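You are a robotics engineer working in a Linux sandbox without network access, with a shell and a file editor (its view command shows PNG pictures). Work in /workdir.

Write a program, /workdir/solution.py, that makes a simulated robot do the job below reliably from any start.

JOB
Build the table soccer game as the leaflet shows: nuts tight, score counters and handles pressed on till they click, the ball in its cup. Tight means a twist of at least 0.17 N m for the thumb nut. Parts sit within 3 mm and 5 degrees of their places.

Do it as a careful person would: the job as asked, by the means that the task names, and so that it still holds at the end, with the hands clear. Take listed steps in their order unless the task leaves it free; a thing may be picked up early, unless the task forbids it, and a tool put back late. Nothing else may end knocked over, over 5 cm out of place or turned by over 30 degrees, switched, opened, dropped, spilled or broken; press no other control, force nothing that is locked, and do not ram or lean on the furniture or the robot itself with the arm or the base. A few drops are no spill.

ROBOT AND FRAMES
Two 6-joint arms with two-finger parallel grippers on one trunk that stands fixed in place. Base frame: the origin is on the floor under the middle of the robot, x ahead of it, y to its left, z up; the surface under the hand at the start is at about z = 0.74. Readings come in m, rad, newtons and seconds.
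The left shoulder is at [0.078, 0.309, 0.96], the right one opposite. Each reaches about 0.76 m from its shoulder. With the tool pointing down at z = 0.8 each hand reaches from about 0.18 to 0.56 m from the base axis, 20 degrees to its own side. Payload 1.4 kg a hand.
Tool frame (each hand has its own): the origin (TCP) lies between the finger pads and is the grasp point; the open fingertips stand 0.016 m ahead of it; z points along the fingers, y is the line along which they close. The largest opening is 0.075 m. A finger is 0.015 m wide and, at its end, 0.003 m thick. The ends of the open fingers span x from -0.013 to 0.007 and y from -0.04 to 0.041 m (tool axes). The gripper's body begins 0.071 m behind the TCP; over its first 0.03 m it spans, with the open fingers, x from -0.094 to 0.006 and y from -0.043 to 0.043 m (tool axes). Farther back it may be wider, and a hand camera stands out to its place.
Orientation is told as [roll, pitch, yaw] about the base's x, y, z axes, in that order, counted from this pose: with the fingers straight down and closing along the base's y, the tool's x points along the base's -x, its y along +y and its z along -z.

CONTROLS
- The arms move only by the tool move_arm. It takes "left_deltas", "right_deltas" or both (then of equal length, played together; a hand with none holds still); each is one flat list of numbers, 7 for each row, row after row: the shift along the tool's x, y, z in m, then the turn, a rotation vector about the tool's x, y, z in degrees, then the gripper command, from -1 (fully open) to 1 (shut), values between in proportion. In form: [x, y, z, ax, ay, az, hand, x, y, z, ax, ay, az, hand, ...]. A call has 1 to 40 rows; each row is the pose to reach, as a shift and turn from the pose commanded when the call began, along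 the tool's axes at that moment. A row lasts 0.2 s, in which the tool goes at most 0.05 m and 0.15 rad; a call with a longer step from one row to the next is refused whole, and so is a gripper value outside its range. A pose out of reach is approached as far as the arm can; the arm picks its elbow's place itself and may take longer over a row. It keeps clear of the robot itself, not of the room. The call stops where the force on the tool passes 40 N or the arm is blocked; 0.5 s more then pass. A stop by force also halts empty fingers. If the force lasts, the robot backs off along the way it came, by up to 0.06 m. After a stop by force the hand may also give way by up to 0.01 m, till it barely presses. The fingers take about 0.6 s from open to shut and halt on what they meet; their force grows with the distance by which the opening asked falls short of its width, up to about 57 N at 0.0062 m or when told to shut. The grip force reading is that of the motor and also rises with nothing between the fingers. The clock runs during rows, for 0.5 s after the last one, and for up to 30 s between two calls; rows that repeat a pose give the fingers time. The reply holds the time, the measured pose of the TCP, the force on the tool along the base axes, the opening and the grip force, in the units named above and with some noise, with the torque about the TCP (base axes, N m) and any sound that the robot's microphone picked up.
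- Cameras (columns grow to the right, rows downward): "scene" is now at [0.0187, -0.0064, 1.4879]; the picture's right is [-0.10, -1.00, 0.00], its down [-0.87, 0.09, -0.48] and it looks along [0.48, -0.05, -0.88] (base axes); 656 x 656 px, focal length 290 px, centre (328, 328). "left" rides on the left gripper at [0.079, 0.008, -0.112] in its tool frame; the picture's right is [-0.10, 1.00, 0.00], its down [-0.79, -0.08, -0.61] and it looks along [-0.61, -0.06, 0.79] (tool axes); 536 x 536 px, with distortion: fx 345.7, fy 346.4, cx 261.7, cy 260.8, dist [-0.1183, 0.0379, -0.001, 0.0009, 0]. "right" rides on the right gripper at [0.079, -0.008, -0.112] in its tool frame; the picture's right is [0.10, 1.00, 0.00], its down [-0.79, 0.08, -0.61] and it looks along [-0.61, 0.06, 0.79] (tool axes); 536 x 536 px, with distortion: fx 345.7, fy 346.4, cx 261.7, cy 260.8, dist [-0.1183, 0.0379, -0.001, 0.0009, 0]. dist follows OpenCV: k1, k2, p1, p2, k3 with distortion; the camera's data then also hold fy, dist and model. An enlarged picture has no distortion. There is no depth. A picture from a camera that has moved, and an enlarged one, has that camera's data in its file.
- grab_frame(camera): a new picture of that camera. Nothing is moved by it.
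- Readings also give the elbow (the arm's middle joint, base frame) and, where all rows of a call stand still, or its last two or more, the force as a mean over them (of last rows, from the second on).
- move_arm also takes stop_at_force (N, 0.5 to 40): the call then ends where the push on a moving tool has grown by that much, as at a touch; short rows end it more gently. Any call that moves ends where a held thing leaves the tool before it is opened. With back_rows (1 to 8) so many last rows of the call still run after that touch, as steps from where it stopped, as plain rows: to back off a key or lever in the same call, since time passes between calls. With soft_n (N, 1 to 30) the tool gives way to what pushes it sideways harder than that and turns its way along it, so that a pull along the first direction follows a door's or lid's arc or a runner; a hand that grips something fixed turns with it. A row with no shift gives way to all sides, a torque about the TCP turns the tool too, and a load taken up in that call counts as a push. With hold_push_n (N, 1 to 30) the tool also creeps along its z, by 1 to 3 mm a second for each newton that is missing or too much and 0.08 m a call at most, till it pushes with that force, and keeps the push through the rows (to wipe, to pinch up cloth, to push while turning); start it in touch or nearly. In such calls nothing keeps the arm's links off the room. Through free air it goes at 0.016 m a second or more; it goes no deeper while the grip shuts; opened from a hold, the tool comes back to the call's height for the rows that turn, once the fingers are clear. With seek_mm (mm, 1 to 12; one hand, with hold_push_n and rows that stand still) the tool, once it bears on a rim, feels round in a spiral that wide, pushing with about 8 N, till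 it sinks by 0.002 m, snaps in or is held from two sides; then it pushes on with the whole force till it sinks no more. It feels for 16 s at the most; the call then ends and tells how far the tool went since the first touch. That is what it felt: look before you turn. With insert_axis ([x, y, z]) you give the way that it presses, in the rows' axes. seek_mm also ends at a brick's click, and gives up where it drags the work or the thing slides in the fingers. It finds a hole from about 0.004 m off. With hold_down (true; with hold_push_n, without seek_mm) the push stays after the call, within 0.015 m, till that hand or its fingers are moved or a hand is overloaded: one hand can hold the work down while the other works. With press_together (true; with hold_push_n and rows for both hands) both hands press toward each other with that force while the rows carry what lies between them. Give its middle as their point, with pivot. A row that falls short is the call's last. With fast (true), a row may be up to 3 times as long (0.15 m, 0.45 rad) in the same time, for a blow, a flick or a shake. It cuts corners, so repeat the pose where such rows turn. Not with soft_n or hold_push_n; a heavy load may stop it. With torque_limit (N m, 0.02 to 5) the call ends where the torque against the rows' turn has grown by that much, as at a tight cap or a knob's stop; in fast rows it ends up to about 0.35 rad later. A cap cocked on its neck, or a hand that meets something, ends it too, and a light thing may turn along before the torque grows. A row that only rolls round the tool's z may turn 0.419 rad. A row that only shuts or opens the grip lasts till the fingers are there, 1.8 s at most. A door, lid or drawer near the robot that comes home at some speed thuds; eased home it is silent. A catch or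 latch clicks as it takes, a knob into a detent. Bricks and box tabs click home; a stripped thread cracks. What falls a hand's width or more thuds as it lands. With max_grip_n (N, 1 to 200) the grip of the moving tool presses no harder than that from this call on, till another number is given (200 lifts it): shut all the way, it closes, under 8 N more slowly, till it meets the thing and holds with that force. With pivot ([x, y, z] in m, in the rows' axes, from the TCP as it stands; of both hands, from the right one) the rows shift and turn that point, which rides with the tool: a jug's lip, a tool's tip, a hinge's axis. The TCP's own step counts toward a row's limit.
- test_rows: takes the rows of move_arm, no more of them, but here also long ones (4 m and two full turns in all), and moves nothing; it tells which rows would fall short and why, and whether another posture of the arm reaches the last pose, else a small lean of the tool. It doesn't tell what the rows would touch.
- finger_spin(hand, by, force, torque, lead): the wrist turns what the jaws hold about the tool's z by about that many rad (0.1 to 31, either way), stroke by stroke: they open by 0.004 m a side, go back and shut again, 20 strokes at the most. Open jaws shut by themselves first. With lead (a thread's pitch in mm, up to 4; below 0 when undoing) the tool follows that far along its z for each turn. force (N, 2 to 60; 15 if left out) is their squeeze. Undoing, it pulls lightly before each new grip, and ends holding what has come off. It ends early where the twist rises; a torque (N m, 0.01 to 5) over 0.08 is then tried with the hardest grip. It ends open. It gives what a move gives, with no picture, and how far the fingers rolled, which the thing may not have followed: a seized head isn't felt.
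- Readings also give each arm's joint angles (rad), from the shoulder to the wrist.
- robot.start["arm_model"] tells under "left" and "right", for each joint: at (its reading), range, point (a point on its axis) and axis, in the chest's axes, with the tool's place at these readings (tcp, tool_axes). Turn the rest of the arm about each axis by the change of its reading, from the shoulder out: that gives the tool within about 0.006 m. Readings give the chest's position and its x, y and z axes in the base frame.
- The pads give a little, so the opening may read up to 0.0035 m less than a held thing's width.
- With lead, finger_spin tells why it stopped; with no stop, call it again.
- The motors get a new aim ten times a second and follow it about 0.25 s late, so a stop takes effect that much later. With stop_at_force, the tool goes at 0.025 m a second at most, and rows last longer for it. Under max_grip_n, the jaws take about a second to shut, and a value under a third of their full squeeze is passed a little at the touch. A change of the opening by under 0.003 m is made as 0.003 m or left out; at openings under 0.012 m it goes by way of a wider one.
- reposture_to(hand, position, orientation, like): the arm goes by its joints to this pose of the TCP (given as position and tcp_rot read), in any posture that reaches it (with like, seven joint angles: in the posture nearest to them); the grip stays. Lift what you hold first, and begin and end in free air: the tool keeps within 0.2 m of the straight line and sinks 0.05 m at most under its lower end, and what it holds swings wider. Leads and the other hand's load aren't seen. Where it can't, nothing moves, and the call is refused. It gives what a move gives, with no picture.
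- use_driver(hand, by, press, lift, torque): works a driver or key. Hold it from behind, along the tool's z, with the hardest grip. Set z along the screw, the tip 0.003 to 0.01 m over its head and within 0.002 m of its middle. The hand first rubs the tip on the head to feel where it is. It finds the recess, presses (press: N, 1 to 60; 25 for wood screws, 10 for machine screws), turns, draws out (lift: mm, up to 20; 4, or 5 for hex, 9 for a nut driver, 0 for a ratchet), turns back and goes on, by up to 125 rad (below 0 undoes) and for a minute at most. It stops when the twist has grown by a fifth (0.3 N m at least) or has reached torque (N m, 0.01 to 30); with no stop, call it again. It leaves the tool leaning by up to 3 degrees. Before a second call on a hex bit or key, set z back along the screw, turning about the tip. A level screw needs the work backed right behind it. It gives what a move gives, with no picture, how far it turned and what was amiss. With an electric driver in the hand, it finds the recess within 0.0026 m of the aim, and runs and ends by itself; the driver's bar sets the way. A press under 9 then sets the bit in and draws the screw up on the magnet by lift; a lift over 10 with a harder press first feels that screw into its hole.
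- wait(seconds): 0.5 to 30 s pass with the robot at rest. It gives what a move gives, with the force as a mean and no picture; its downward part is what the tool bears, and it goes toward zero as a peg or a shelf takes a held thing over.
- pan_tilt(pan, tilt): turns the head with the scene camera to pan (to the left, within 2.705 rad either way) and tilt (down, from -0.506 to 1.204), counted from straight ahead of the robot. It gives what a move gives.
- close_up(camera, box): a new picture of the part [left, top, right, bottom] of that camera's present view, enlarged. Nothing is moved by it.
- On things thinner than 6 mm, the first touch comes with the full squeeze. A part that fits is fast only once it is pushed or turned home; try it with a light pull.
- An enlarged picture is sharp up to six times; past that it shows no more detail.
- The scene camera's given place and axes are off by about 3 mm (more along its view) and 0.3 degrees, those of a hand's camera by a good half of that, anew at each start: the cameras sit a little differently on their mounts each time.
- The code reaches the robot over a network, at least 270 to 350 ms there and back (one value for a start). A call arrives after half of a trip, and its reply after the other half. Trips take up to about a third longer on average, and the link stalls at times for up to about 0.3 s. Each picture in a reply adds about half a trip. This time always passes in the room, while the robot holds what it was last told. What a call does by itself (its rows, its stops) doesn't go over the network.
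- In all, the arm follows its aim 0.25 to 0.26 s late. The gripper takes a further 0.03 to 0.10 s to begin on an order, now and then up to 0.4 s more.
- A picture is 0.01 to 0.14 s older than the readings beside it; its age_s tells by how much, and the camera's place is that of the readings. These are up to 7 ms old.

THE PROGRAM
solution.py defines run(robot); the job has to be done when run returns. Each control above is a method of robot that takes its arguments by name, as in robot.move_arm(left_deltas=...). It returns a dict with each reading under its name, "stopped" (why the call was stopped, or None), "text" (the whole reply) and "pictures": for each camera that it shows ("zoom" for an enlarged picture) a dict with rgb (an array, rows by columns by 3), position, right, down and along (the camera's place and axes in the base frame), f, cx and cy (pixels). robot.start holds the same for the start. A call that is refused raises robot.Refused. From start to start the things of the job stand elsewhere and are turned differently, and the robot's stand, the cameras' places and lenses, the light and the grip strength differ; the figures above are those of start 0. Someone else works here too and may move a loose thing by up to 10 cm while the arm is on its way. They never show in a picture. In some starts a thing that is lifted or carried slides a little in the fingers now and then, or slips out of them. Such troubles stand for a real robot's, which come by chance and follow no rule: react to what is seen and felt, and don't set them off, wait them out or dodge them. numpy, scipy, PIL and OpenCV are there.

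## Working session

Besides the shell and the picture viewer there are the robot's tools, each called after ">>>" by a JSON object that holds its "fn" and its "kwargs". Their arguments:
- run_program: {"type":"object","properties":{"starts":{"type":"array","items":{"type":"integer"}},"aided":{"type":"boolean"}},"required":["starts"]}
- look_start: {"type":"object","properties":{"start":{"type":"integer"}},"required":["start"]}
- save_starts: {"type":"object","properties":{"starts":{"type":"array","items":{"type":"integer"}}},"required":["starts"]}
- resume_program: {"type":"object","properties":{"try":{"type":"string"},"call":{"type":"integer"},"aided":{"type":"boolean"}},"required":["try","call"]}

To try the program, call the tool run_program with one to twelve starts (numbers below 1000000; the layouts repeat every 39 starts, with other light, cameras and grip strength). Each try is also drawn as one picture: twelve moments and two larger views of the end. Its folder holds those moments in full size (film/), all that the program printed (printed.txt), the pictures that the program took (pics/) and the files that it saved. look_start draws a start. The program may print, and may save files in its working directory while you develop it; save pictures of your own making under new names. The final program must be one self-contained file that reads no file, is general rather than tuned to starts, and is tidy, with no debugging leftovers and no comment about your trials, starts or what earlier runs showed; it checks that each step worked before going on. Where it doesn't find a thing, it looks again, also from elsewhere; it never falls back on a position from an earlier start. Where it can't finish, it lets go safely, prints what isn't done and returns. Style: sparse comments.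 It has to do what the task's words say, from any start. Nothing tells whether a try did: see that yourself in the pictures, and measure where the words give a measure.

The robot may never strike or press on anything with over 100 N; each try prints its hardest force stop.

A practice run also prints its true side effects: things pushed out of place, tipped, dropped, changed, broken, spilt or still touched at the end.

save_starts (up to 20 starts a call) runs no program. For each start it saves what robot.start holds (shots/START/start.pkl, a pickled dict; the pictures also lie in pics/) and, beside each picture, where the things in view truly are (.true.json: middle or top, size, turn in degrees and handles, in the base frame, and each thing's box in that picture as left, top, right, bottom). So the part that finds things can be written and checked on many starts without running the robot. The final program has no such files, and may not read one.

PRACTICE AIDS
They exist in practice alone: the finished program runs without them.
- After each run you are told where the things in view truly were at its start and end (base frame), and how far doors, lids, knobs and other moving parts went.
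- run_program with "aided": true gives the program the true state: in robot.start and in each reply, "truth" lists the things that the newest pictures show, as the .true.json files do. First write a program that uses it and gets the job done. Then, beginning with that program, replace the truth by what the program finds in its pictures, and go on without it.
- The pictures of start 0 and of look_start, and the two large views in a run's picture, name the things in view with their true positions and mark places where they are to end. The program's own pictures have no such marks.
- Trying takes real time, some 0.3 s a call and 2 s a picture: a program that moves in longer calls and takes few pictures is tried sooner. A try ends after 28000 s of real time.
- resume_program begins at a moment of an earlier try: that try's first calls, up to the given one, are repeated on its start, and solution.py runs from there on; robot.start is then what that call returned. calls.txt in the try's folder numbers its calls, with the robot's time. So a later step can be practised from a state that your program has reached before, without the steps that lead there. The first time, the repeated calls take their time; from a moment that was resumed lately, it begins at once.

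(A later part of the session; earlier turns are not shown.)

View /workdir/runs/049_start83/film.png

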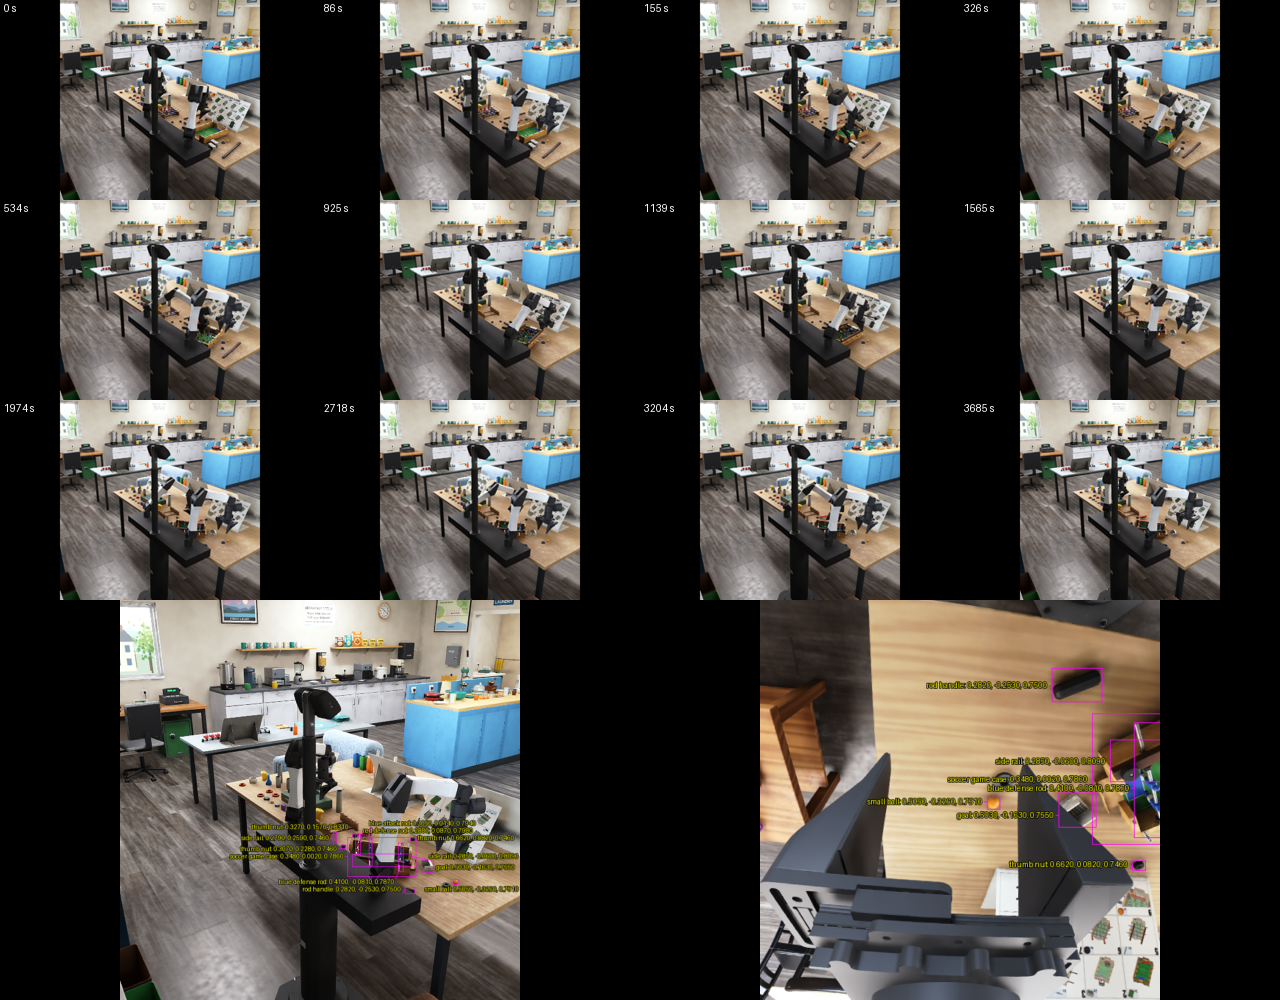

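```bash
cd /workdir; sed -n 286,470p runs/049_start83/log.txt | sed 's/array//g; s/  */ /g; s/\(\.[0-9][0-9]\)[0-9]*/\1/g; s/\[ /[/g' | cut -c1-190
```

```text
[404 868s] seated side rail [-0.31 0.65 -0.65 -0.58 0.32 0.09] 0.86
[404 868s] DONE side rail
[404 868s] CHECKPOINT 404
[404 868s] route thumb nut 2 hops 7.5 left 54 checks [310. -15.] tilts 45.0 45.0
[404 868s] route thumb nut 1 hops 2.1 right 50 checks [520.66 -241.05] tilts 0.0 0.0
[404 868s] route thumb nut 2 hops 4.1 left 54 checks [310. -15.] tilts 0.0 0.0
[404 868s] route thumb nut 2 hops 4.1 left 54 checks [310. -15.] tilts 0.0 0.0
[406 878s] fit thumb nut [-0.23 -0.1 0.08 -0.04 -0.56 -0. ] 0.84 = 0.71 1 47
[410 885s] fit thumb nut [-1.71 0.31 -0.01 0.39 -0.37 -0. ] 0.81 = 0.65 1 38
[410 885s] hover [-0.61 0.25 -0.4 0.45 0.25 -0.19]
[411 891s] at grasp [-0.47 -0.34 -0.16 -0.28 -0.09 0.12]
[413 893s] width 24.1 24.6 [-0.73 -1.07 0.23 -0.05 -0.11 0.19]
[416 898s] fit case [0.15 0.57 -0.95 -0.16 -0.08 0.07] 0.97 = 0.93 1 279
[416 898s] fit thumb nut [0.87 -0.22 0.35 -0.09 -1.33 -0.38] 0.82 = 0.67 1 47
[419 902s] fit case [-0.3 -0.06 -0.24 0. -0.06 0.09] 0.96 = 0.93 1 271
[419 902s] fit thumb nut [0.87 -0.25 0.37 -0.16 -1.37 -0.43] 0.75 = 0.57 1 40
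[419 902s] peck 0 sunk -5.2 track [0.8 -0.89 2.08] off [-0. 1.26 11.24 -0.16 -0.32 -0.22]
[422 908s] fit case [-0.11 0.23 -0.26 -0.06 0.03 -0.01] 0.96 = 0.92 1 269
[422 908s] fit thumb nut [0.88 -0.25 0.36 -0.19 -1.34 -0.24] 0.76 = 0.58 1 41
[422 908s] peck 7 sunk 1.5 track [-0.19 -0.04 -1.73] off [-0.31 -0.08 4.51 0.35 -0.03 0.13]
[425 913s] fit case [-0. -0.13 -0.09 0.03 0.02 0.04] 0.96 = 0.92 1 272
[425 913s] fit thumb nut [0.89 -0.25 0.37 -0.2 -1.41 -0.28] 0.75 = 0.57 1 40
[425 913s] peck 7 sunk 1.6 track [-0.05 -0.42 -1.68] off [-0.2 -0.04 4.38 0.28 -0.12 -0.09]
[428 919s] fit case [0.25 -0.22 -0.19 -0.01 -0.03 -0. ] 0.96 = 0.92 1 268
[428 919s] fit thumb nut [0.89 -0.25 0.37 -0.21 -1.45 -0.24] 0.76 = 0.57 1 40
[428 919s] peck 7 sunk 1.5 track [0.28 -0.46 -1.45] off [-0.23 0.35 4.45 0.09 0. 0.08]
[431 924s] fit case [-0.05 -0.08 -0.15 0.02 -0.01 -0.02] 0.96 = 0.92 1 270
[431 924s] fit thumb nut [0.89 -0.25 0.37 -0.21 -1.41 -0.24] 0.76 = 0.57 1 41
[431 924s] peck 7 sunk 1.7 track [-1.11 -0.15 -1.66] off [-0.05 0.03 4.28 0.16 0.03 -0.08]
[434 930s] fit case [-0.02 0.34 0.54 0.04 0.03 0.07] 0.96 = 0.92 1 270
[434 930s] fit thumb nut [0.85 -0.29 0.49 -0.46 -2.61 -0.21] 0.75 = 0.57 1 41
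[434 930s] peck 7 sunk 5.0 track [1.13 -0.31 -4.61] off [0.23 0.23 1.04 0.06 -1.2 0.14]
[434 930s] slide 1.0 [0.23 0.23 1.04 0.06 -1.2 0.14]
[439 935s] fit case [0.27 0.02 1.25 0.05 -0. -0.13] 0.96 = 0.93 1 331
[439 935s] fit thumb nut [0.35 0.17 0.58 0.03 -2.24 -1.91] 0.85 = 0.73 1 76
[439 935s] fit thumb nut [0.2 0.12 0.83 -0.22 -2.08 0.8 ] 0.86 = 0.75 1 78
[439 935s] seated thumb nut [0.35 0.17 0.58 0.03 -2.24 -1.91] 0.85
[439 935s] stroke right 234 7.0
[445 956s] try 2 lag 0.29 twist -0.05 width 23.5 52.1 [0.13, -0.54, 0.11]
[446 962s] run lag 0.81 width 23.6 15.9 [-0.01, 0.1, 0.07]
[450 964s] fit case [-1.03 -0.64 -0.56 -0.16 0.16 -0.09] 0.96 = 0.93 1 262
[450 964s] fit thumb nut [0.24 -0.12 -0.11 -0.74 0.44 0. ] 0.8 = 0.64 1 71
[450 964s] stroke 0 miss [-1. -0.34 -1.41] twist -0.05 slipped 0 height 6.5 score 0.80
[455 977s] try 2 lag 0.54 twist 0.02 width 23.5 52.1 [0.02, -0.18, 0.02]
[456 982s] run lag 0.92 width 23.5 14.5 [-0.03, -0.14, 0.09]
[460 985s] fit case [0.11 -0.17 0.24 0.19 -0.05 0.03] 0.96 = 0.92 1 303
[460 985s] fit thumb nut [0.29 0.1 -0.58 -0.78 0.42 0. ] 0.8 = 0.64 1 69
[460 985s] stroke 1 miss [0.53 0.39 1.04] twist 0.02 slipped 0 height 5.9 score 0.80
[465 998s] try 2 lag 0.79 twist 0.04 width 24.0 52.0 [-0.05, -0.07, 0.04]
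[466 1004s] run lag 0.96 width 24.1 15.6 [0.01, 0.09, -0.01]
[470 1006s] fit case [-0.11 -0.64 -0.23 0.03 0.05 -0.11] 0.95 = 0.9 1 301
[470 1006s] fit thumb nut [0.24 0.09 -0.58 -1.06 0.57 0. ] 0.81 = 0.65 1 70
[470 1006s] stroke 2 miss [0.22 -0.07 0.65] twist 0.04 slipped 0 height 5.3 score 0.81
[475 1019s] try 2 lag 0.64 twist 0.01 width 23.8 51.8 [0.0, -0.02, 0.09]
[476 1024s] run lag 0.82 width 24.0 16.2 [-0.06, -0.01, 0.01]
[480 1027s] fit case [0.19 -0.03 -0.03 -0. -0.08 0.01] 0.95 = 0.91 1 309
[480 1027s] fit thumb nut [0.28 0.04 -0.62 -1.07 0.19 0. ] 0.82 = 0.67 1 72
[480 1027s] stroke 3 miss [-0.06 -0.37 -0.36] twist 0.01 slipped 0 height 4.7 score 0.82
[485 1040s] try 2 lag 0.33 twist -0.05 width 22.8 52.3 [0.06, -0.01, 0.04]
[486 1045s] run lag 0.99 width 23.1 17.1 [-0.08, -0.06, 0.06]
[490 1047s] fit case [-0.46 0.75 0.04 0.06 0.04 0.08] 0.96 = 0.92 1 301
[490 1047s] fit thumb nut [0.2 0.11 -0.67 -0.58 1.26 0. ] 0.82 = 0.67 1 72
[490 1047s] stroke 4 miss [0.86 0.08 1.39] twist -0.05 slipped 0 height 4.0 score 0.82
[495 1060s] try 2 lag 0.45 twist -0.02 width 23.8 52.2 [0.05, -0.36, 0.02]
[496 1066s] run lag 0.82 width 23.8 15.9 [-0.03, 0.11, 0.04]
[500 1068s] fit case [0.26 -0.29 0.08 -0.04 0.06 -0.03] 0.96 = 0.91 1 297
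[500 1068s] fit thumb nut [0.22 0.07 -0.45 0.05 0.5 0. ] 0.81 = 0.65 1 70
[500 1068s] stroke 5 miss [0.19 0.26 0.43] twist -0.02 slipped 0 height 3.6 score 0.81
[505 1081s] try 2 lag 0.49 twist -0.01 width 24.0 51.5 [0.04, -0.28, 0.06]
[506 1086s] run lag 0.65 width 24.1 16.3 [-0.09, -0.13, 0.03]
[510 1089s] fit case [0.07 3.51 -1.16 0.05 0.39 -0.11] 0.46 = 0.25 0.87 76
[510 1089s] fit case [16.93 23.13 -0.06 -1.03 0.82 -10.43] 0.8 = 0.64 1 237
[510 1089s] fit thumb nut [0.89 -0.49 0.18 -0.14 0.18 -0. ] 0.81 = 0.66 1 71
[510 1089s] stroke 6 miss [-0.29 -0.13 -0.73] twist -0.01 slipped 0 height 3.8 score 0.81
[515 1101s] try 2 lag 0.48 twist -0.01 width 23.6 52.0 [-0.12, 0.02, 0.03]
[516 1107s] run lag 0.57 width 23.5 15.0 [-0.03, -0.19, 0.01]
[520 1109s] fit case [0.36 2.56 0.6 0.27 -0.28 -1.04] 0.94 = 0.89 1 255
[520 1109s] fit thumb nut [0.43 -0.06 -0.77 0.78 0.52 0. ] 0.83 = 0.68 1 68
[520 1109s] stroke 7 miss [0.4 -0.09 0.92] twist -0.01 slipped 0 height 3.0 score 0.83
[525 1122s] try 2 lag 0.47 twist -0.00 width 24.0 52.6 [-0.12, -0.28, 0.03]
[526 1127s] run lag 0.80 width 23.6 14.7 [-0.03, -0.01, 0.0]
[530 1130s] fit case [-0.4 1.12 0.17 0.09 -0.02 -0.51] 0.95 = 0.9 1 254
[530 1130s] fit thumb nut [0.4 -0.03 -0.75 0.8 -0.24 0. ] 0.83 = 0.68 1 66
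[530 1130s] stroke 8 miss [-0.17 0.2 0.02] twist -0.00 slipped 0 height 2.2 score 0.83
[535 1142s] try 2 lag 0.56 twist 0.01 width 24.0 52.2 [-0.11, -0.17, 0.07]
[536 1149s] STOPPED move_arm stopped in row 23 (right hand): the held thing left the tool; the commanded pose is now the measured one
[536 1149s] run lag 0.00 width 0.0 11.0 [0.03, 0.02, 0.02]
[541 1153s] fit case [-2.11 2.15 -0.59 -0. 0.22 -2.57] 0.68 = 0.46 1 146
[541 1153s] fit case [0.23 5.72 -1.26 0.15 -0.15 -4.35] 0.91 = 0.82 1 275
[541 1153s] fit thumb nut [0.19 -0.07 -0.23 0.71 0.75 0. ] 0.8 = 0.64 1 60
[541 1153s] stroke 9 miss [-0.27 0.9 1.02] twist 0.01 slipped 0 height 2.0 score 0.80
[546 1166s] try 2 lag 2.13 twist 0.29 width 19.9 52.5 [0.04, -0.24, 0.4]
[550 1168s] fit case [-2.65 0.31 2.67 0.36 -0.35 -0.14] 0.4 = 0.18 0.91 52
[550 1168s] fit case [-4.56 22. 1.7 0.93 0.21 -6.84] 0.82 = 0.7 0.97 183
[550 1168s] fit thumb nut [0.06 -0.14 -0.26 -0.19 0.15 0. ] 0.71 = 0.5 1 53
[550 1168s] stroke 10 miss [-0.18 -0.22 -1.58] twist 0.29 slipped 0 height 1.7 score 0.71
[550 1168s] DONE thumb nut
[550 1168s] CHECKPOINT 550
[550 1168s] route thumb nut 2 hops 7.5 left 58 checks [280. 180.] tilts 45.0 45.0
[550 1168s] route thumb nut 1 hops 2.0 left 50 checks [255.69 -26.76] tilts 0.0 0.0
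[550 1168s] route thumb nut 1 hops 2.0 left 50 checks [255.69 -26.76] tilts 0.0 0.0
[553 1182s] fit thumb nut [0.45 -1.94 -0.1 0.4 -0.15 0. ] 0.85 = 0.72 1 51
[557 1188s] fit thumb nut [-0.01 1.62 0.25 0.71 0.02 -0. ] 0.8 = 0.64 1 52
[557 1188s] hover [1.17 0.26 0.89 0. 0.56 -0.02]
[558 1194s] at grasp [-0.54 1.1 -0.17 -0.03 -0.04 -0. ]
[560 1197s] width 24.1 24.6 [-0.54 1.09 0.34 -0.03 0.07 -0. ]
[564 1207s] fit case [-2.54 1.72 -1.44 0.14 -0.56 -0.51] 0.32 = 0.13 0.77 43
[564 1207s] fit case [-8.64 4.23 -7.1 -0.11 -0.13 -5.65] 0.39 = 0.18 0.84 67
[564 1207s] TROUBLE the case is not where it was
[568 1215s] fit thumb nut [0.49 0.89 1.03 -0.16 0.04 0.15] 0.42 = 0.18 1 9
[568 1215s] fit thumb nut [0.26 0.19 2.18 -0.07 -0.01 0.21] 0.42 = 0.18 1 10
[569 1217s] laid [-1.95 -1.2 23.99 -0.73 0.66 0.4 ]
[575 1229s] fit case [-15.6 13.02 -0.25 0.05 0.44 0.67] 0.38 = 0.15 0.92 77
[575 1229s] route thumb nut 2 hops 7.5 left 58 checks [415. 270.] tilts 45.0 45.0
[575 1229s] route thumb nut 1 hops 2.0 left 50 checks [276.34 32.31] tilts 0.0 0.0
[575 1229s] route thumb nut 1 hops 2.0 left 58 checks [276.34 32.31] tilts 0.0 0.0
[578 1240s] fit thumb nut [-0.9 -1.09 0.13 0. -0. -0. ] 0.02 = 0.01 0.03 1
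[578 1240s] fit thumb nut [-2.01 -1.35 0.03 0. -0. -0. ] 0.02 = 0.02 0.03 1
[582 1247s] offer thumb nut [293.95 169.99 746. ] 0 0.55 0.55 False
[582 1247s] found thumb nut [293.95 169.99 746. ] 0 0.55
[582 1247s] route thumb nut 2 hops 7.5 left 58 checks [325. 255.] tilts 45.0 45.0
[582 1247s] route thumb nut 1 hops 2.0 left 50 checks [276.34 32.31] tilts 0.0 0.0
[582 1247s] route thumb nut 1 hops 2.0 left 50 checks [276.34 32.31] tilts 0.0 0.0
[584 1254s] fit thumb nut [2. -1.25 0.01 0.28 -0.28 -0. ] 0.87 = 0.75 1 53
[588 1262s] fit thumb nut [-0.09 0.24 0.17 -0. -0.43 0. ] 0.8 = 0.63 1 51
[588 1262s] hover [0.81 1.74 0.87 -0.92 -0.06 -0.14]
[589 1267s] at grasp [-0.2 2.18 0.44 -0.48 0.22 0.03]
[591 1270s] width 23.3 24.6 [-0.5 2.15 0.82 -0.42 -0.01 -0.09]
[594 1274s] fit case [1.05 -5.59 2.82 -0.51 -0.05 -0.47] 0.63 = 0.68 0.58 264
[594 1274s] fit case [0.9 -5.68 3.17 -0.54 -0.06 -0.49] 0.63 = 0.68 0.59 266
[594 1274s] fit thumb nut [0.76 0.35 0.23 1.7 -0.95 -0.12] 0.87 = 0.75 1 49
[597 1279s] fit case [2.03 -2.6 2.06 -0.29 -0.11 -0.26] 0.66 = 0.7 0.63 246
[597 1279s] fit case [2.01 -2.64 2.18 -0.32 -0.13 -0.28] 0.66 = 0.7 0.63 245
[597 1279s] fit thumb nut [0.7 0.38 0.16 1.72 -0.72 -0.1 ] 0.85 = 0.72 1 47
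[597 1279s] peck 0 sunk -1.0 track [-0.36 2.15 -2.02] off [-2.47 1.26 6.99 0.52 0.83 0.19]
[600 1284s] fit case [1.78 -1.5 2.46 -0.16 -0.07 -0.61] 0.61 = 0.67 0.55 257
[600 1284s] fit case [1.71 -1.54 2.63 -0.18 -0.09 -0.63] 0.61 = 0.67 0.55 256
[600 1284s] fit thumb nut [0.7 0.36 0.17 1.93 -0.73 -0.13] 0.81 = 0.66 1 42
[600 1284s] peck 0 sunk -2.2 track [-0.81 0. -1.2 ] off [-1.19 -0.79 8.16 0.01 -0.02 -0.27]
[603 1290s] fit case [1.32 -1.71 2.06 -0.43 -0.19 -0.86] 0.62 = 0.67 0.58 256
[603 1290s] fit case [1.25 -1.75 2.2 -0.44 -0.2 -0.88] 0.63 = 0.67 0.58 257
[603 1290s] fit thumb nut [0.7 0.35 0.16 2.05 -0.81 -0.12] 0.82 = 0.66 1 42
[603 1290s] peck 7 sunk -0.5 track [0.97 -0.24 0.29] off [0.65 -0.26 6.5 0.03 -0.08 0.05]
[606 1295s] fit case [-0.25 -1.06 2.26 -0.33 -0.1 -1.07] 0.64 = 0.66 0.62 247
[606 1295s] fit case [-0.43 -1.14 2.61 -0.39 -0.12 -1.1 ] 0.64 = 0.66 0.62 247
[606 1295s] fit thumb nut [0.75 0.39 0.25 2.74 -1.03 0.02] 0.8 = 0.64 1 41
[606 1295s] peck 7 sunk 4.1 track [2.52 1.32 -4.53] off [0.42 2.86 1.9 1.24 -0.34 0.28]
[606 1295s] slide 1.9 [0.42 2.86 1.9 1.24 -0.34 0.28]
[611 1300s] fit case [-2.27 -0.59 2.68 -0.46 -0.07 -2.19] 0.63 = 0.69 0.58 284
[611 1300s] fit case [-2.59 -0.63 3.2 -0.49 -0.07 -2.22] 0.63 = 0.69 0.58 284
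[611 1300s] fit thumb nut [-1.02 2.24 1.75 -2.46 -7.08 -5.48] 0.4 = 0.16 1 16
[611 1300s] fit thumb nut [-0.85 5.35 3.58 2.07 -1.18 7.31] 0.89 = 0.8 1 80
[611 1300s] seated thumb nut [-0.85 5.35 3.58 2.07 -1.18 7.31] 0.89
[615 1304s] fit case [0.03 0.82 2.94 -0.39 -0.71 -1.87] 0.87 = 0.87 0.87 319
[615 1304s] fit thumb nut [-0.1 0.73 0.34 4.02 -1.24 0.97] 0.85 = 0.72 1 64
[615 1304s] fit thumb nut [-0.1 0.72 1.4 4.07 -1.36 -13.78] 0.85 = 0.72 1 64
[615 1304s] seated thumb nut [-0.1 0.73 0.34 4.02 -1.24 0.97] 0.85
[615 1304s] stroke left 240 0.0
[620 1316s] try 2 lag -0.01 twist -0.11 width 24.0 52.2 [-0.02, -0.3, 0.04]
[621 1322s] run lag 0.46 width 24.0 16.6 [0.0, -0.08, 0.01]
[625 1324s] fit case [-2.93 1.25 -0.7 0.36 0.25 -1.67] 0.57 = 0.36 0.92 102
[625 1324s] fit case [-7.99 1.65 -0.22 0.44 0.16 -1.64] 0.82 = 0.69 0.96 186
[625 1324s] fit thumb nut [0.28 -0.09 -0.36 0.62 -0.02 0. ] 0.65 = 0.42 1 45
[625 1324s] stroke 0 miss [-0.27 0.55 -1.33] twist -0.11 slipped 0 height 6.0 score 0.65
[634 1342s] fit case [2.32 1.72 0.75 -0.05 0.05 -0.65] 0.33 = 0.11 1 32
[634 1342s] fit case [7.32 13.85 -4.06 0.01 -0.11 4.09] 0.33 = 0.12 0.94 34
[634 1342s] TROUBLE the case is not where it was
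[640 1355s] fit case [0.78 17.86 0.62 -0.06 0.23 -2.05] 0.36 = 0.17 0.8 82
[640 1355s] stroke left 246 0.0
[650 1376s] fit case [0.62 -0.05 0.29 0.02 0.13 -0.06] 0.25 = 0.08 0.77 17
[650 1376s] fit case [-15.03 -13.34 1.58 -0.37 -0.18 -2.94] 0.4 = 0.16 0.98 53
[650 1376s] TROUBLE the case is not where it was
[655 1384s] fit case [9.33 1.17 2.86 0.49 -1.44 -10.22] 0.43 = 0.24 0.77 159
[655 1384s] stand thumb nut 8.1 [415. -70.] 0 [4. 0.]
[659 1412s] fit handle [-0.14 0.36 -0.01 -0. 0. 0.16] 0.33 = 0.26 0.43 1
[659 1412s] fit handle [1.51 -0.19 0. -0. 0. 1.83] 0.35 = 0.31 0.4 1
[663 1418s] offer handle [399.29 111.27 750.01] 36 0.12 0.12 False
[673 1438s] offer handle [307.28 197.18 750.01] 161 0.19 0.19 False
[677 1447s] fit handle [0.64 -1.61 -0.16 0.05 0.01 0.34] 0.54 = 0.29 1 19
[677 1447s] found handle [307.2 198.91 749.85] 161 0.19
[677 1447s] route handle 1 hops 4.5 left 14 checks [280. 255.] tilts 0.0 0.0
[679 1459s] fit handle [0.82 2.51 -0.05 -0.07 0.04 0.65] 0.5 = 0.25 1 16
[683 1466s] fit handle [0.05 0.23 0.13 0. -0.07 -1.2 ] 0.4 = 0.2 0.79 12
[683 1466s] fit handle [-0.63 0.1 0. 0.01 -0.09 0.26] 0.43 = 0.23 0.8 13
[683 1466s] hover [-2.78 1.38 2.18 -0.25 -1.11 -0.43]
```

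```bash
cd /workdir; cat src/h_scene.py
```

```text
# ---------------------------------------------------------------- the scene

CRUISE = 0.11
PARK = {"left": frame((0.28, 0.42, 0.97), DOWN), "right": frame((0.28, -0.42, 0.97), DOWN)}
REACH = np.minimum(*(norm(CELLS - base[:2], axis=2) for base in BASE.values()))
CRAMPED = CELLS[..., 0] < 0.2
BLOCK = Body([box(-150, 150, -95, 95, -1, 58)], step=100)


def cells(P):
    return tuple(np.moveaxis(np.clip(np.rint((P[..., :2] - CORNER) / CELL).astype(int), 0, np.array(GRID) - 1), -1, 0))


def footprint(bodies):
    mask = np.zeros(GRID, np.uint8)
    for body, T, *_ in bodies:
        cv2.fillConvexPoly(mask, cv2.convexHull(np.int32((put(T, body.corners)[:, 1::-1] - CORNER[::-1]) / CELL + 0.5)), 1)
    return mask > 0


def distance_from(mask):
    return cv2.distanceTransform(np.uint8(~mask), cv2.DIST_L2, 5) * CELL


class Thing:
    """A body whose pose is kept relative to what carries it: a hand, another thing or nothing."""

    def __init__(self, kind, pose, base=None):
        self.kind, self.body = kind, kind.body
        self.move(pose, base)
        self.gripped = self.rested = None
        self.faced, self.fast, self.stuck, self.doubts = kind not in (GOAL, HANDLE), False, False, 0

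    def move(self, pose, base=None):
        self.base, self.local = base, pose if base is None else inv(base.pose) @ pose

    @property
    def pose(self):
        return self.local if self.base is None else self.base.pose @ self.local

    def buried(self):
        """Whether its pose cannot be true, as it would lie within what carries it."""
        return self.base is not None and self.base.body.distance(put(self.local, self.body.p)).min() < -0.004

    def box(self, margin=0.0):
        return put(self.pose, list(itertools.product(*zip(self.body.low - margin, self.body.high + margin))))


class Room:
    """What a hand or a part could run into, and the hand poses at which something went amiss."""

    def __init__(self, things, heights, misses):
        self.things, self.heights, self.misses = [(t.body, inv(t.pose), t.box(0.02)) for t in things], heights, misses
        self.points = np.concatenate([put(t.pose, t.body.p) for t in things])

    def missed(self, W):
        return sum(norm(W[:3, 3] - M[:3, 3]) < 0.025 and norm(W[:3, :3] - M[:3, :3]) < 0.4 for M in self.misses)

    def around(self, body, T):
        """The clearance of a body, up to 0.02 m, from all but the table."""
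        P = put(T, np.r_[body.p, body.corners])
        tall = self.heights[cells(P)]
        least = np.min(P[:, 2] - TABLE - tall, initial=0.02, where=tall > 0)
        for other, back, bounds in self.things:
            near = P[np.all((P > bounds.min(0)) & (P < bounds.max(0)), 1)]
            if len(near):
                least = min(least, other.distance(put(back, near)).min())
        near = put(inv(T), self.points[self.points[:, 2] > P[:, 2].min() - 0.01])
        near = near[np.all((near > body.low - 0.02) & (near < body.high + 0.02), 1)]
        return min(least, body.distance(near).min()) if len(near) else least

    def over(self, body, T):
        """The clearance of a body that is lifted from here."""
        return min(self.around(body, shifted(T, Z * rise)) for rise in (0.02, 0.04, 0.06))


class Scene:
    """What is known of the table, and the ways to move over it and learn more."""

    def __init__(self, robot):
        self.arms = self.left, self.right = Arm(robot, "left"), Arm(robot, "right")
        self.calibration = Calibration(self.arms)
        self.things, self.album, self.misses, self.ghosts = [], [], [], []
        self.table = CELLS[..., 0] > 0.15
        self.heights = np.float32((CELLS[..., 0] > 0.7) | (CELLS[..., 1] > 0.52)) * 0.22

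    def other(self, arm):
        return self.right if arm is self.left else self.left

    def bodies(self, *but):
        return [(thing.body, thing.pose, 2 * MM) for thing in self.things if thing not in but]

    def room(self, *but):
        return Room([thing for thing in self.things if thing not in but], self.heights, self.misses)

    def look(self, arm, points=None):
        picture = arm.snap(points)
        screens = [(hand_at(round(arm.width / MM), False), arm.pose, 2 * MM), *self.other(arm).bulk()]
        view = View(picture, arm.pose @ arm.eye, screens, self.bodies(), self.table, arm.shade)
        view.arm, view.q, arm.shade = arm, arm.q, view.shade
        return view

    def headroom(self, T, points, skyline=None):
        """How far these points of the tool stay above a skyline, or above the cruising height and all that is tall."""
        P = put(T, points)
        least = np.maximum(CRUISE, self.heights[cells(P)] + 0.02) if skyline is None else skyline[cells(P)]
        return (P[:, 2] - TABLE - least).min()

    def skyline(self, load):
        """The heights at which a load is carried: clear of all things, yet low, so that a slip does little harm."""
        slopes = [thing.box()[:, 2].max() - TABLE - np.maximum(distance_from(footprint([(thing.body, thing.pose)])) - 0.02, 0)
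                  for thing in self.things if thing is not load]
        return np.max([self.heights + 0.008, *slopes], 0) + 0.022

    def load(self, arm):
        """What a hand should be holding, if anything."""
        return next((thing for thing in self.things if thing.base is arm), None)

    def travel(self, arm, T, rest=2, alone=True):
        """Up, across and down to a pose; if alone, with the other arm out of the way."""
        def raised(T):
            for _ in range(2):
                T = arm.lifted(T, max(extra - self.headroom(T, points, skyline), 0))
            return T

        if alone:
            self.park(self.other(arm))
        load, points, skyline, pace = self.load(arm), np.r_[arm.hand.corners, arm.hand.p[::3]], None, 1.0
        if load:
            points, skyline = np.r_[points, put(load.local, load.body.p[::3])], self.skyline(load)
            pace = 0.35 if load.kind is BALL else 0.75
        for extra in (0, 0.04):
            if not arm.exact:
                arm.glide(raised(arm.pose))
                arm.anchor()
            A, A2, B2 = arm.pose, raised(arm.pose), raised(T)
            poses = np.array([raised(arm.pose_at(q)) for q in np.linspace(*map(arm.reading_for, (A2, B2)), 18)])
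            heights = poses[:, 2, 3]
            dips = np.minimum(np.maximum.accumulate(heights), np.maximum.accumulate(heights[::-1])[::-1]) - heights
            path = arm.paced([arm.reading_for(arm.lifted(*lift)) for lift in zip(poses, dips)], pace)
            if norm(gap(A, A2)) > 0.003:
                path = arm.paced(arm.shaft(A, A2), pace) + path
            if norm(gap(T, B2)) > 0.003:
                path += arm.paced(arm.shaft(T, B2)[::-1], pace)
            if arm.follow(path, rest=rest):
                return
            if load and not arm.holding():
                raise Trouble(f"the {load.kind.name} was dropped")
        raise Trouble("a move was cut short")

    def visit(self, arm, T):
        """Takes an empty hand toward a viewpoint, and looks from where it has got to."""
        arm.opening = OPEN
        with contextlib.suppress(Trouble):
            self.travel(arm, T)
        return self.look(arm)

    def park(self, arm):
        if norm(gap(arm.pose, PARK[arm.side])[:3]) > 0.05:
            self.travel(arm, PARK[arm.side], 0, False)

    def nearest(self, point):
        return sorted(self.arms, key=lambda arm: norm(BASE[arm.side] - point) + 0.2 * norm(arm.pose[:3, 3] - point))

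    def overlook(self, point, distance, count=1, arms=None, slants=(0, 15, 30, 45, 55)):
        """Takes an empty hand to look at a point, from so many sides."""
        views = []
        for farther, arm in itertools.product((1, 1.4, 2), arms or self.nearest(point)):
            for T in arm.viewpoints(point, distance * farther, slants):
                apart = all(norm((T @ arm.eye - view.pose)[:3, 3]) > 0.4 * distance for view in views)
                if len(views) < count and apart and self.headroom(T, hand_at(75).corners) > -0.015:
                    views.append(self.visit(arm, T))
            if views:
                return views
        raise Trouble("a place cannot be looked at")

    # ------------------------------------------------------------ the first survey

    def discover(self, arm, kind, places):
        """Looks for a landmark from here, and then over each of these places."""
        for place in [None, *places]:
            view = self.overlook(np.array([*place, TABLE]), 0.36, 1, [arm], (15, 30))[0] if place else self.look(arm)
            self.album.append(view)
            found = find_landmark(view, kind)
            if found.score > 0.6 and found.count > 250:
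                thing = Thing(kind, found.pose)
                thing.mark = self.calibration.landmark(found.pose)
                self.things.append(thing)
                self.sighted(view, found, thing)
                return thing
        raise Trouble(f"the {kind.name} was not found")

    def sighted(self, view, found, landmark):
        self.calibration.add(view, found, landmark.mark)
        for thing in self.things:
            thing.move(self.calibration.pose(thing.mark))
        for view in self.album:
            view.pose = view.arm.pose_at(view.q) @ view.arm.eye

    def calibrate(self, arm, count):
        """Looks at the landmarks from the postures that tell most about the arm's errors."""
        calibration, done = self.calibration, []
        for _ in range(count):
            offers = []
            for thing, (distance, x) in itertools.product(self.things, ((0.25, -0.08), (0.3, 0.04), (0.38, 0), (0.45, 0))):
                for T in arm.viewpoints(thing.pose[:3, 3] + [x, 0, 0.03], distance, (0, 20, 40, 55), range(-180, 180, 30)):
                    q = arm.reading_for(T)
                    if self.headroom(T, arm.hand.corners) > 0.03 and all(np.abs(q - p).max() > 0.35 for p in done):
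                        A, noise = calibration.linear(arm, q, thing.pose, thing.mark)
                        news = np.linalg.solve(noise + loose(0.3, 0.1), A @ calibration.spread @ A.T)
                        offers.append((np.linalg.slogdet(np.eye(6) + news)[1] - 0.6 * np.abs(q - arm.q).max(), T, thing))
            if not offers:
                return
            _, T, thing = max(offers, key=lambda offer: offer[0])
            done.append(arm.reading_for(T))
            view = self.visit(arm, T)
            self.album.append(view)
            found = fit([view], thing.body, thing.pose, calibration.doubt(view, thing.pose, thing.mark))
            if found.score < 0.62:
                found = max(found, find_landmark(view, thing.kind), key=lambda f: f.score)
            if found.score > 0.6 and found.count > 150:
                self.sighted(view, found, thing)

    def sweep(self, arm, wanted, most, before=(), distance=0.31):
        """Yields views that between them cover the wanted cells, as far as this arm can see them."""
        def covered(eye):
            q = put(inv(eye), P)
            far, (x, y) = norm(q, axis=1), q[:, :2].T / np.abs(q[:, 2])
            shown = (q[:, 2] > 0) & (np.abs(x) < 0.7) & (y > -0.72) & (y < -0.08) & (far < 0.47) & (eye[2, 3] - TABLE > 0.62 * far)
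            q = put(back, P[shown])
            shown[shown] = BLOCK.inside(q) | ~BLOCK.hides(q, put(back, eye[:3, 3]), 0)
            return shown

        P, back = GROUND[::8, ::8][wanted[::8, ::8]], inv(self.case.pose)
        enough = min(12, 0.15 * len(P))
        for view in before:
            P = P[~covered(view.pose)]
        targets = np.unique(np.round(P / 0.1), axis=0) * [0.1, 0.1, 0] + Z * TABLE
        T = np.array([T for p in targets for T in arm.viewpoints(p, distance, (5, 25, 40), range(-180, 180, 45))
                      if self.headroom(T, arm.hand.corners) > 0.01])
        covers = np.array([covered(t @ arm.eye) for t in T])
        for _ in range(most if len(T) else 0):
            best = np.argmax(covers.sum(1) / (1.5 + np.abs(joints(arm.side, T) - arm.q).max(1)))
            if covers[best].sum() <= enough:
                return
            covers = covers[:, ~covers[best]]
            yield self.visit(arm, T[best])

    def survey(self):
        wanted = self.table & (REACH < 0.76) & (np.abs(CELLS[..., 1]) < 0.62)
        self.park(self.left)
        self.case = self.discover(self.right, CASE, [(0.45, -0.15), (0.45, -0.35), (0.45, 0)])
        self.calibrate(self.right, 7)
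        self.album += self.sweep(self.right, wanted & (CELLS[..., 1] < 0), 8, self.album)
        self.park(self.right)
        rack = self.discover(self.left, FULL_RACK, [(0.42, 0.42), (0.58, 0.42), (0.45, 0.2)])
        self.calibrate(self.left, 9)
        self.album += self.sweep(self.left, wanted, 8, self.album)
        self.rack = Thing(RACK, rack.pose)
        self.things = [self.case, self.rack]
        self.things += [Thing(kind, rack.pose @ frame(np.array([x, 0, 45]) * MM), self.rack) for kind, x in zip(RODS, RACKED)]
        chart = Chart(self.album, self.bodies())
        self.map_table(chart)
        self.collect(chart)
        self.map_heights(chart)

    def map_table(self, chart):
        """Finds the table's near right corner: the right angle that takes in the most bare wood and the least else."""
        gain = np.where(footprint(self.bodies()), 0, chart.layer() - 0.4)[:240, :420]
        best = -np.inf
        for yaw in rad(np.arange(-10, 10, 0.25)):
            turned = np.int32((CELLS @ turn(Z * yaw)[:2, :2] - CORNER) / CELL + 100.5)
            sums = np.zeros(np.add(GRID, 200))
            np.add.at(sums, tuple(turned[:240, :420].reshape(-1, 2).T), gain.ravel())
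            sums = sums[::-1, ::-1].cumsum(0).cumsum(1)[::-1, ::-1]
            if sums.max() > best:
                best, self.table = sums.max(), np.all(turned >= np.unravel_index(sums.argmax(), sums.shape), 2)

    def map_heights(self, chart):
        """Carves the space over unexplained cells wherever a view looked through it at the bare table."""
        x, y = np.moveaxis(CELLS, -1, 0)
        margins = (x > 0.64) & (y > -0.45) | (x > 0.28) & (y > self.rack.pose[1, 3])
        solid = margins & (chart.layer() < 0.4) & (distance_from(footprint(self.bodies())) > 0.03)
        through = [cv2.erode(np.uint8(view.bare & free), np.ones((5, 5))) for view, free in zip(chart.views, chart.free)]
        heights = np.zeros(GRID, np.float32)
        for level in np.arange(0.02, 0.25, 0.02):
            for view, mask in zip(chart.views, through):
                if view.pose[2, 3] > TABLE + level + 0.03:
                    ahead = (GROUND + Z * level - view.pose[:3, 3]) @ view.pose[:3, 2] > 0.03
                    solid &= ~(ahead & (view.from_above(mask, level) > 0.9))
            heights[cv2.morphologyEx(np.uint8(solid), cv2.MORPH_OPEN, np.ones((5, 5))) > 0] = level + 0.02
        self.heights = cv2.dilate(heights, np.ones((7, 7)))

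    def candidates(self, chart, kind, count, barred, rests=None, floors=(0.0,)):
        """Things of a kind that a chart may show, each with its worth from 0 to 1."""
        offers, base = [], chart.base
        allowed = (distance_from(footprint([(base.body, base.pose)]) if base else self.table) < 0.01) & ~barred
        for floor in floors:
            spots = [spot for spot in chart.spot(kind, rests, 0.15 if kind is GOAL else 0.4, 200, floor) if allowed[cells(spot[1][:3, 3])]]
            spots = spots[:count * (1 + (kind is GOAL))]
            if kind is GOAL and rests is None:
                spots += [(likeness, frame(T[:3, 3], HALF["z"] @ T[:3, :3])) for likeness, T in spots if abs(T[2, 0]) > 0.7]
            for likeness, T in spots:
                found, overlap = chart.examine(kind, T, base is not None and floor > 0.02)
                thing = Thing(kind, found.pose if base else kind.settled(found.pose), base)
                if found.score > (0.45 if base else 0.3) and overlap > 0.43 and not thing.buried():
                    offers.append(((0.6 if kind is GOAL else likeness) * found.score * overlap, thing))
        return offers

    def collect(self, chart):
        """Adds the loose things that the first survey shows."""
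        offers = [offer for kind, count in LOOSE.items() for offer in self.candidates(chart, kind, count + 14, REACH > 0.78, [0])]
        added = []
        for worth, thing in sorted(offers, key=lambda offer: -offer[0]):
            own = footprint([(thing.body, thing.pose)])
            shared = (own & footprint([(t.body, t.pose) for t in added])).sum() / own.sum()
            if worth > 0.12 and shared < 0.25 and sum(t.kind is thing.kind for t in added) < LOOSE[thing.kind]:
                added.append(thing)
                log("found", thing.kind.name, thing.pose[:2, 3] * 1000, round(np.degrees(yaw_of(thing.pose))), round(worth, 2))
        self.things += added
```

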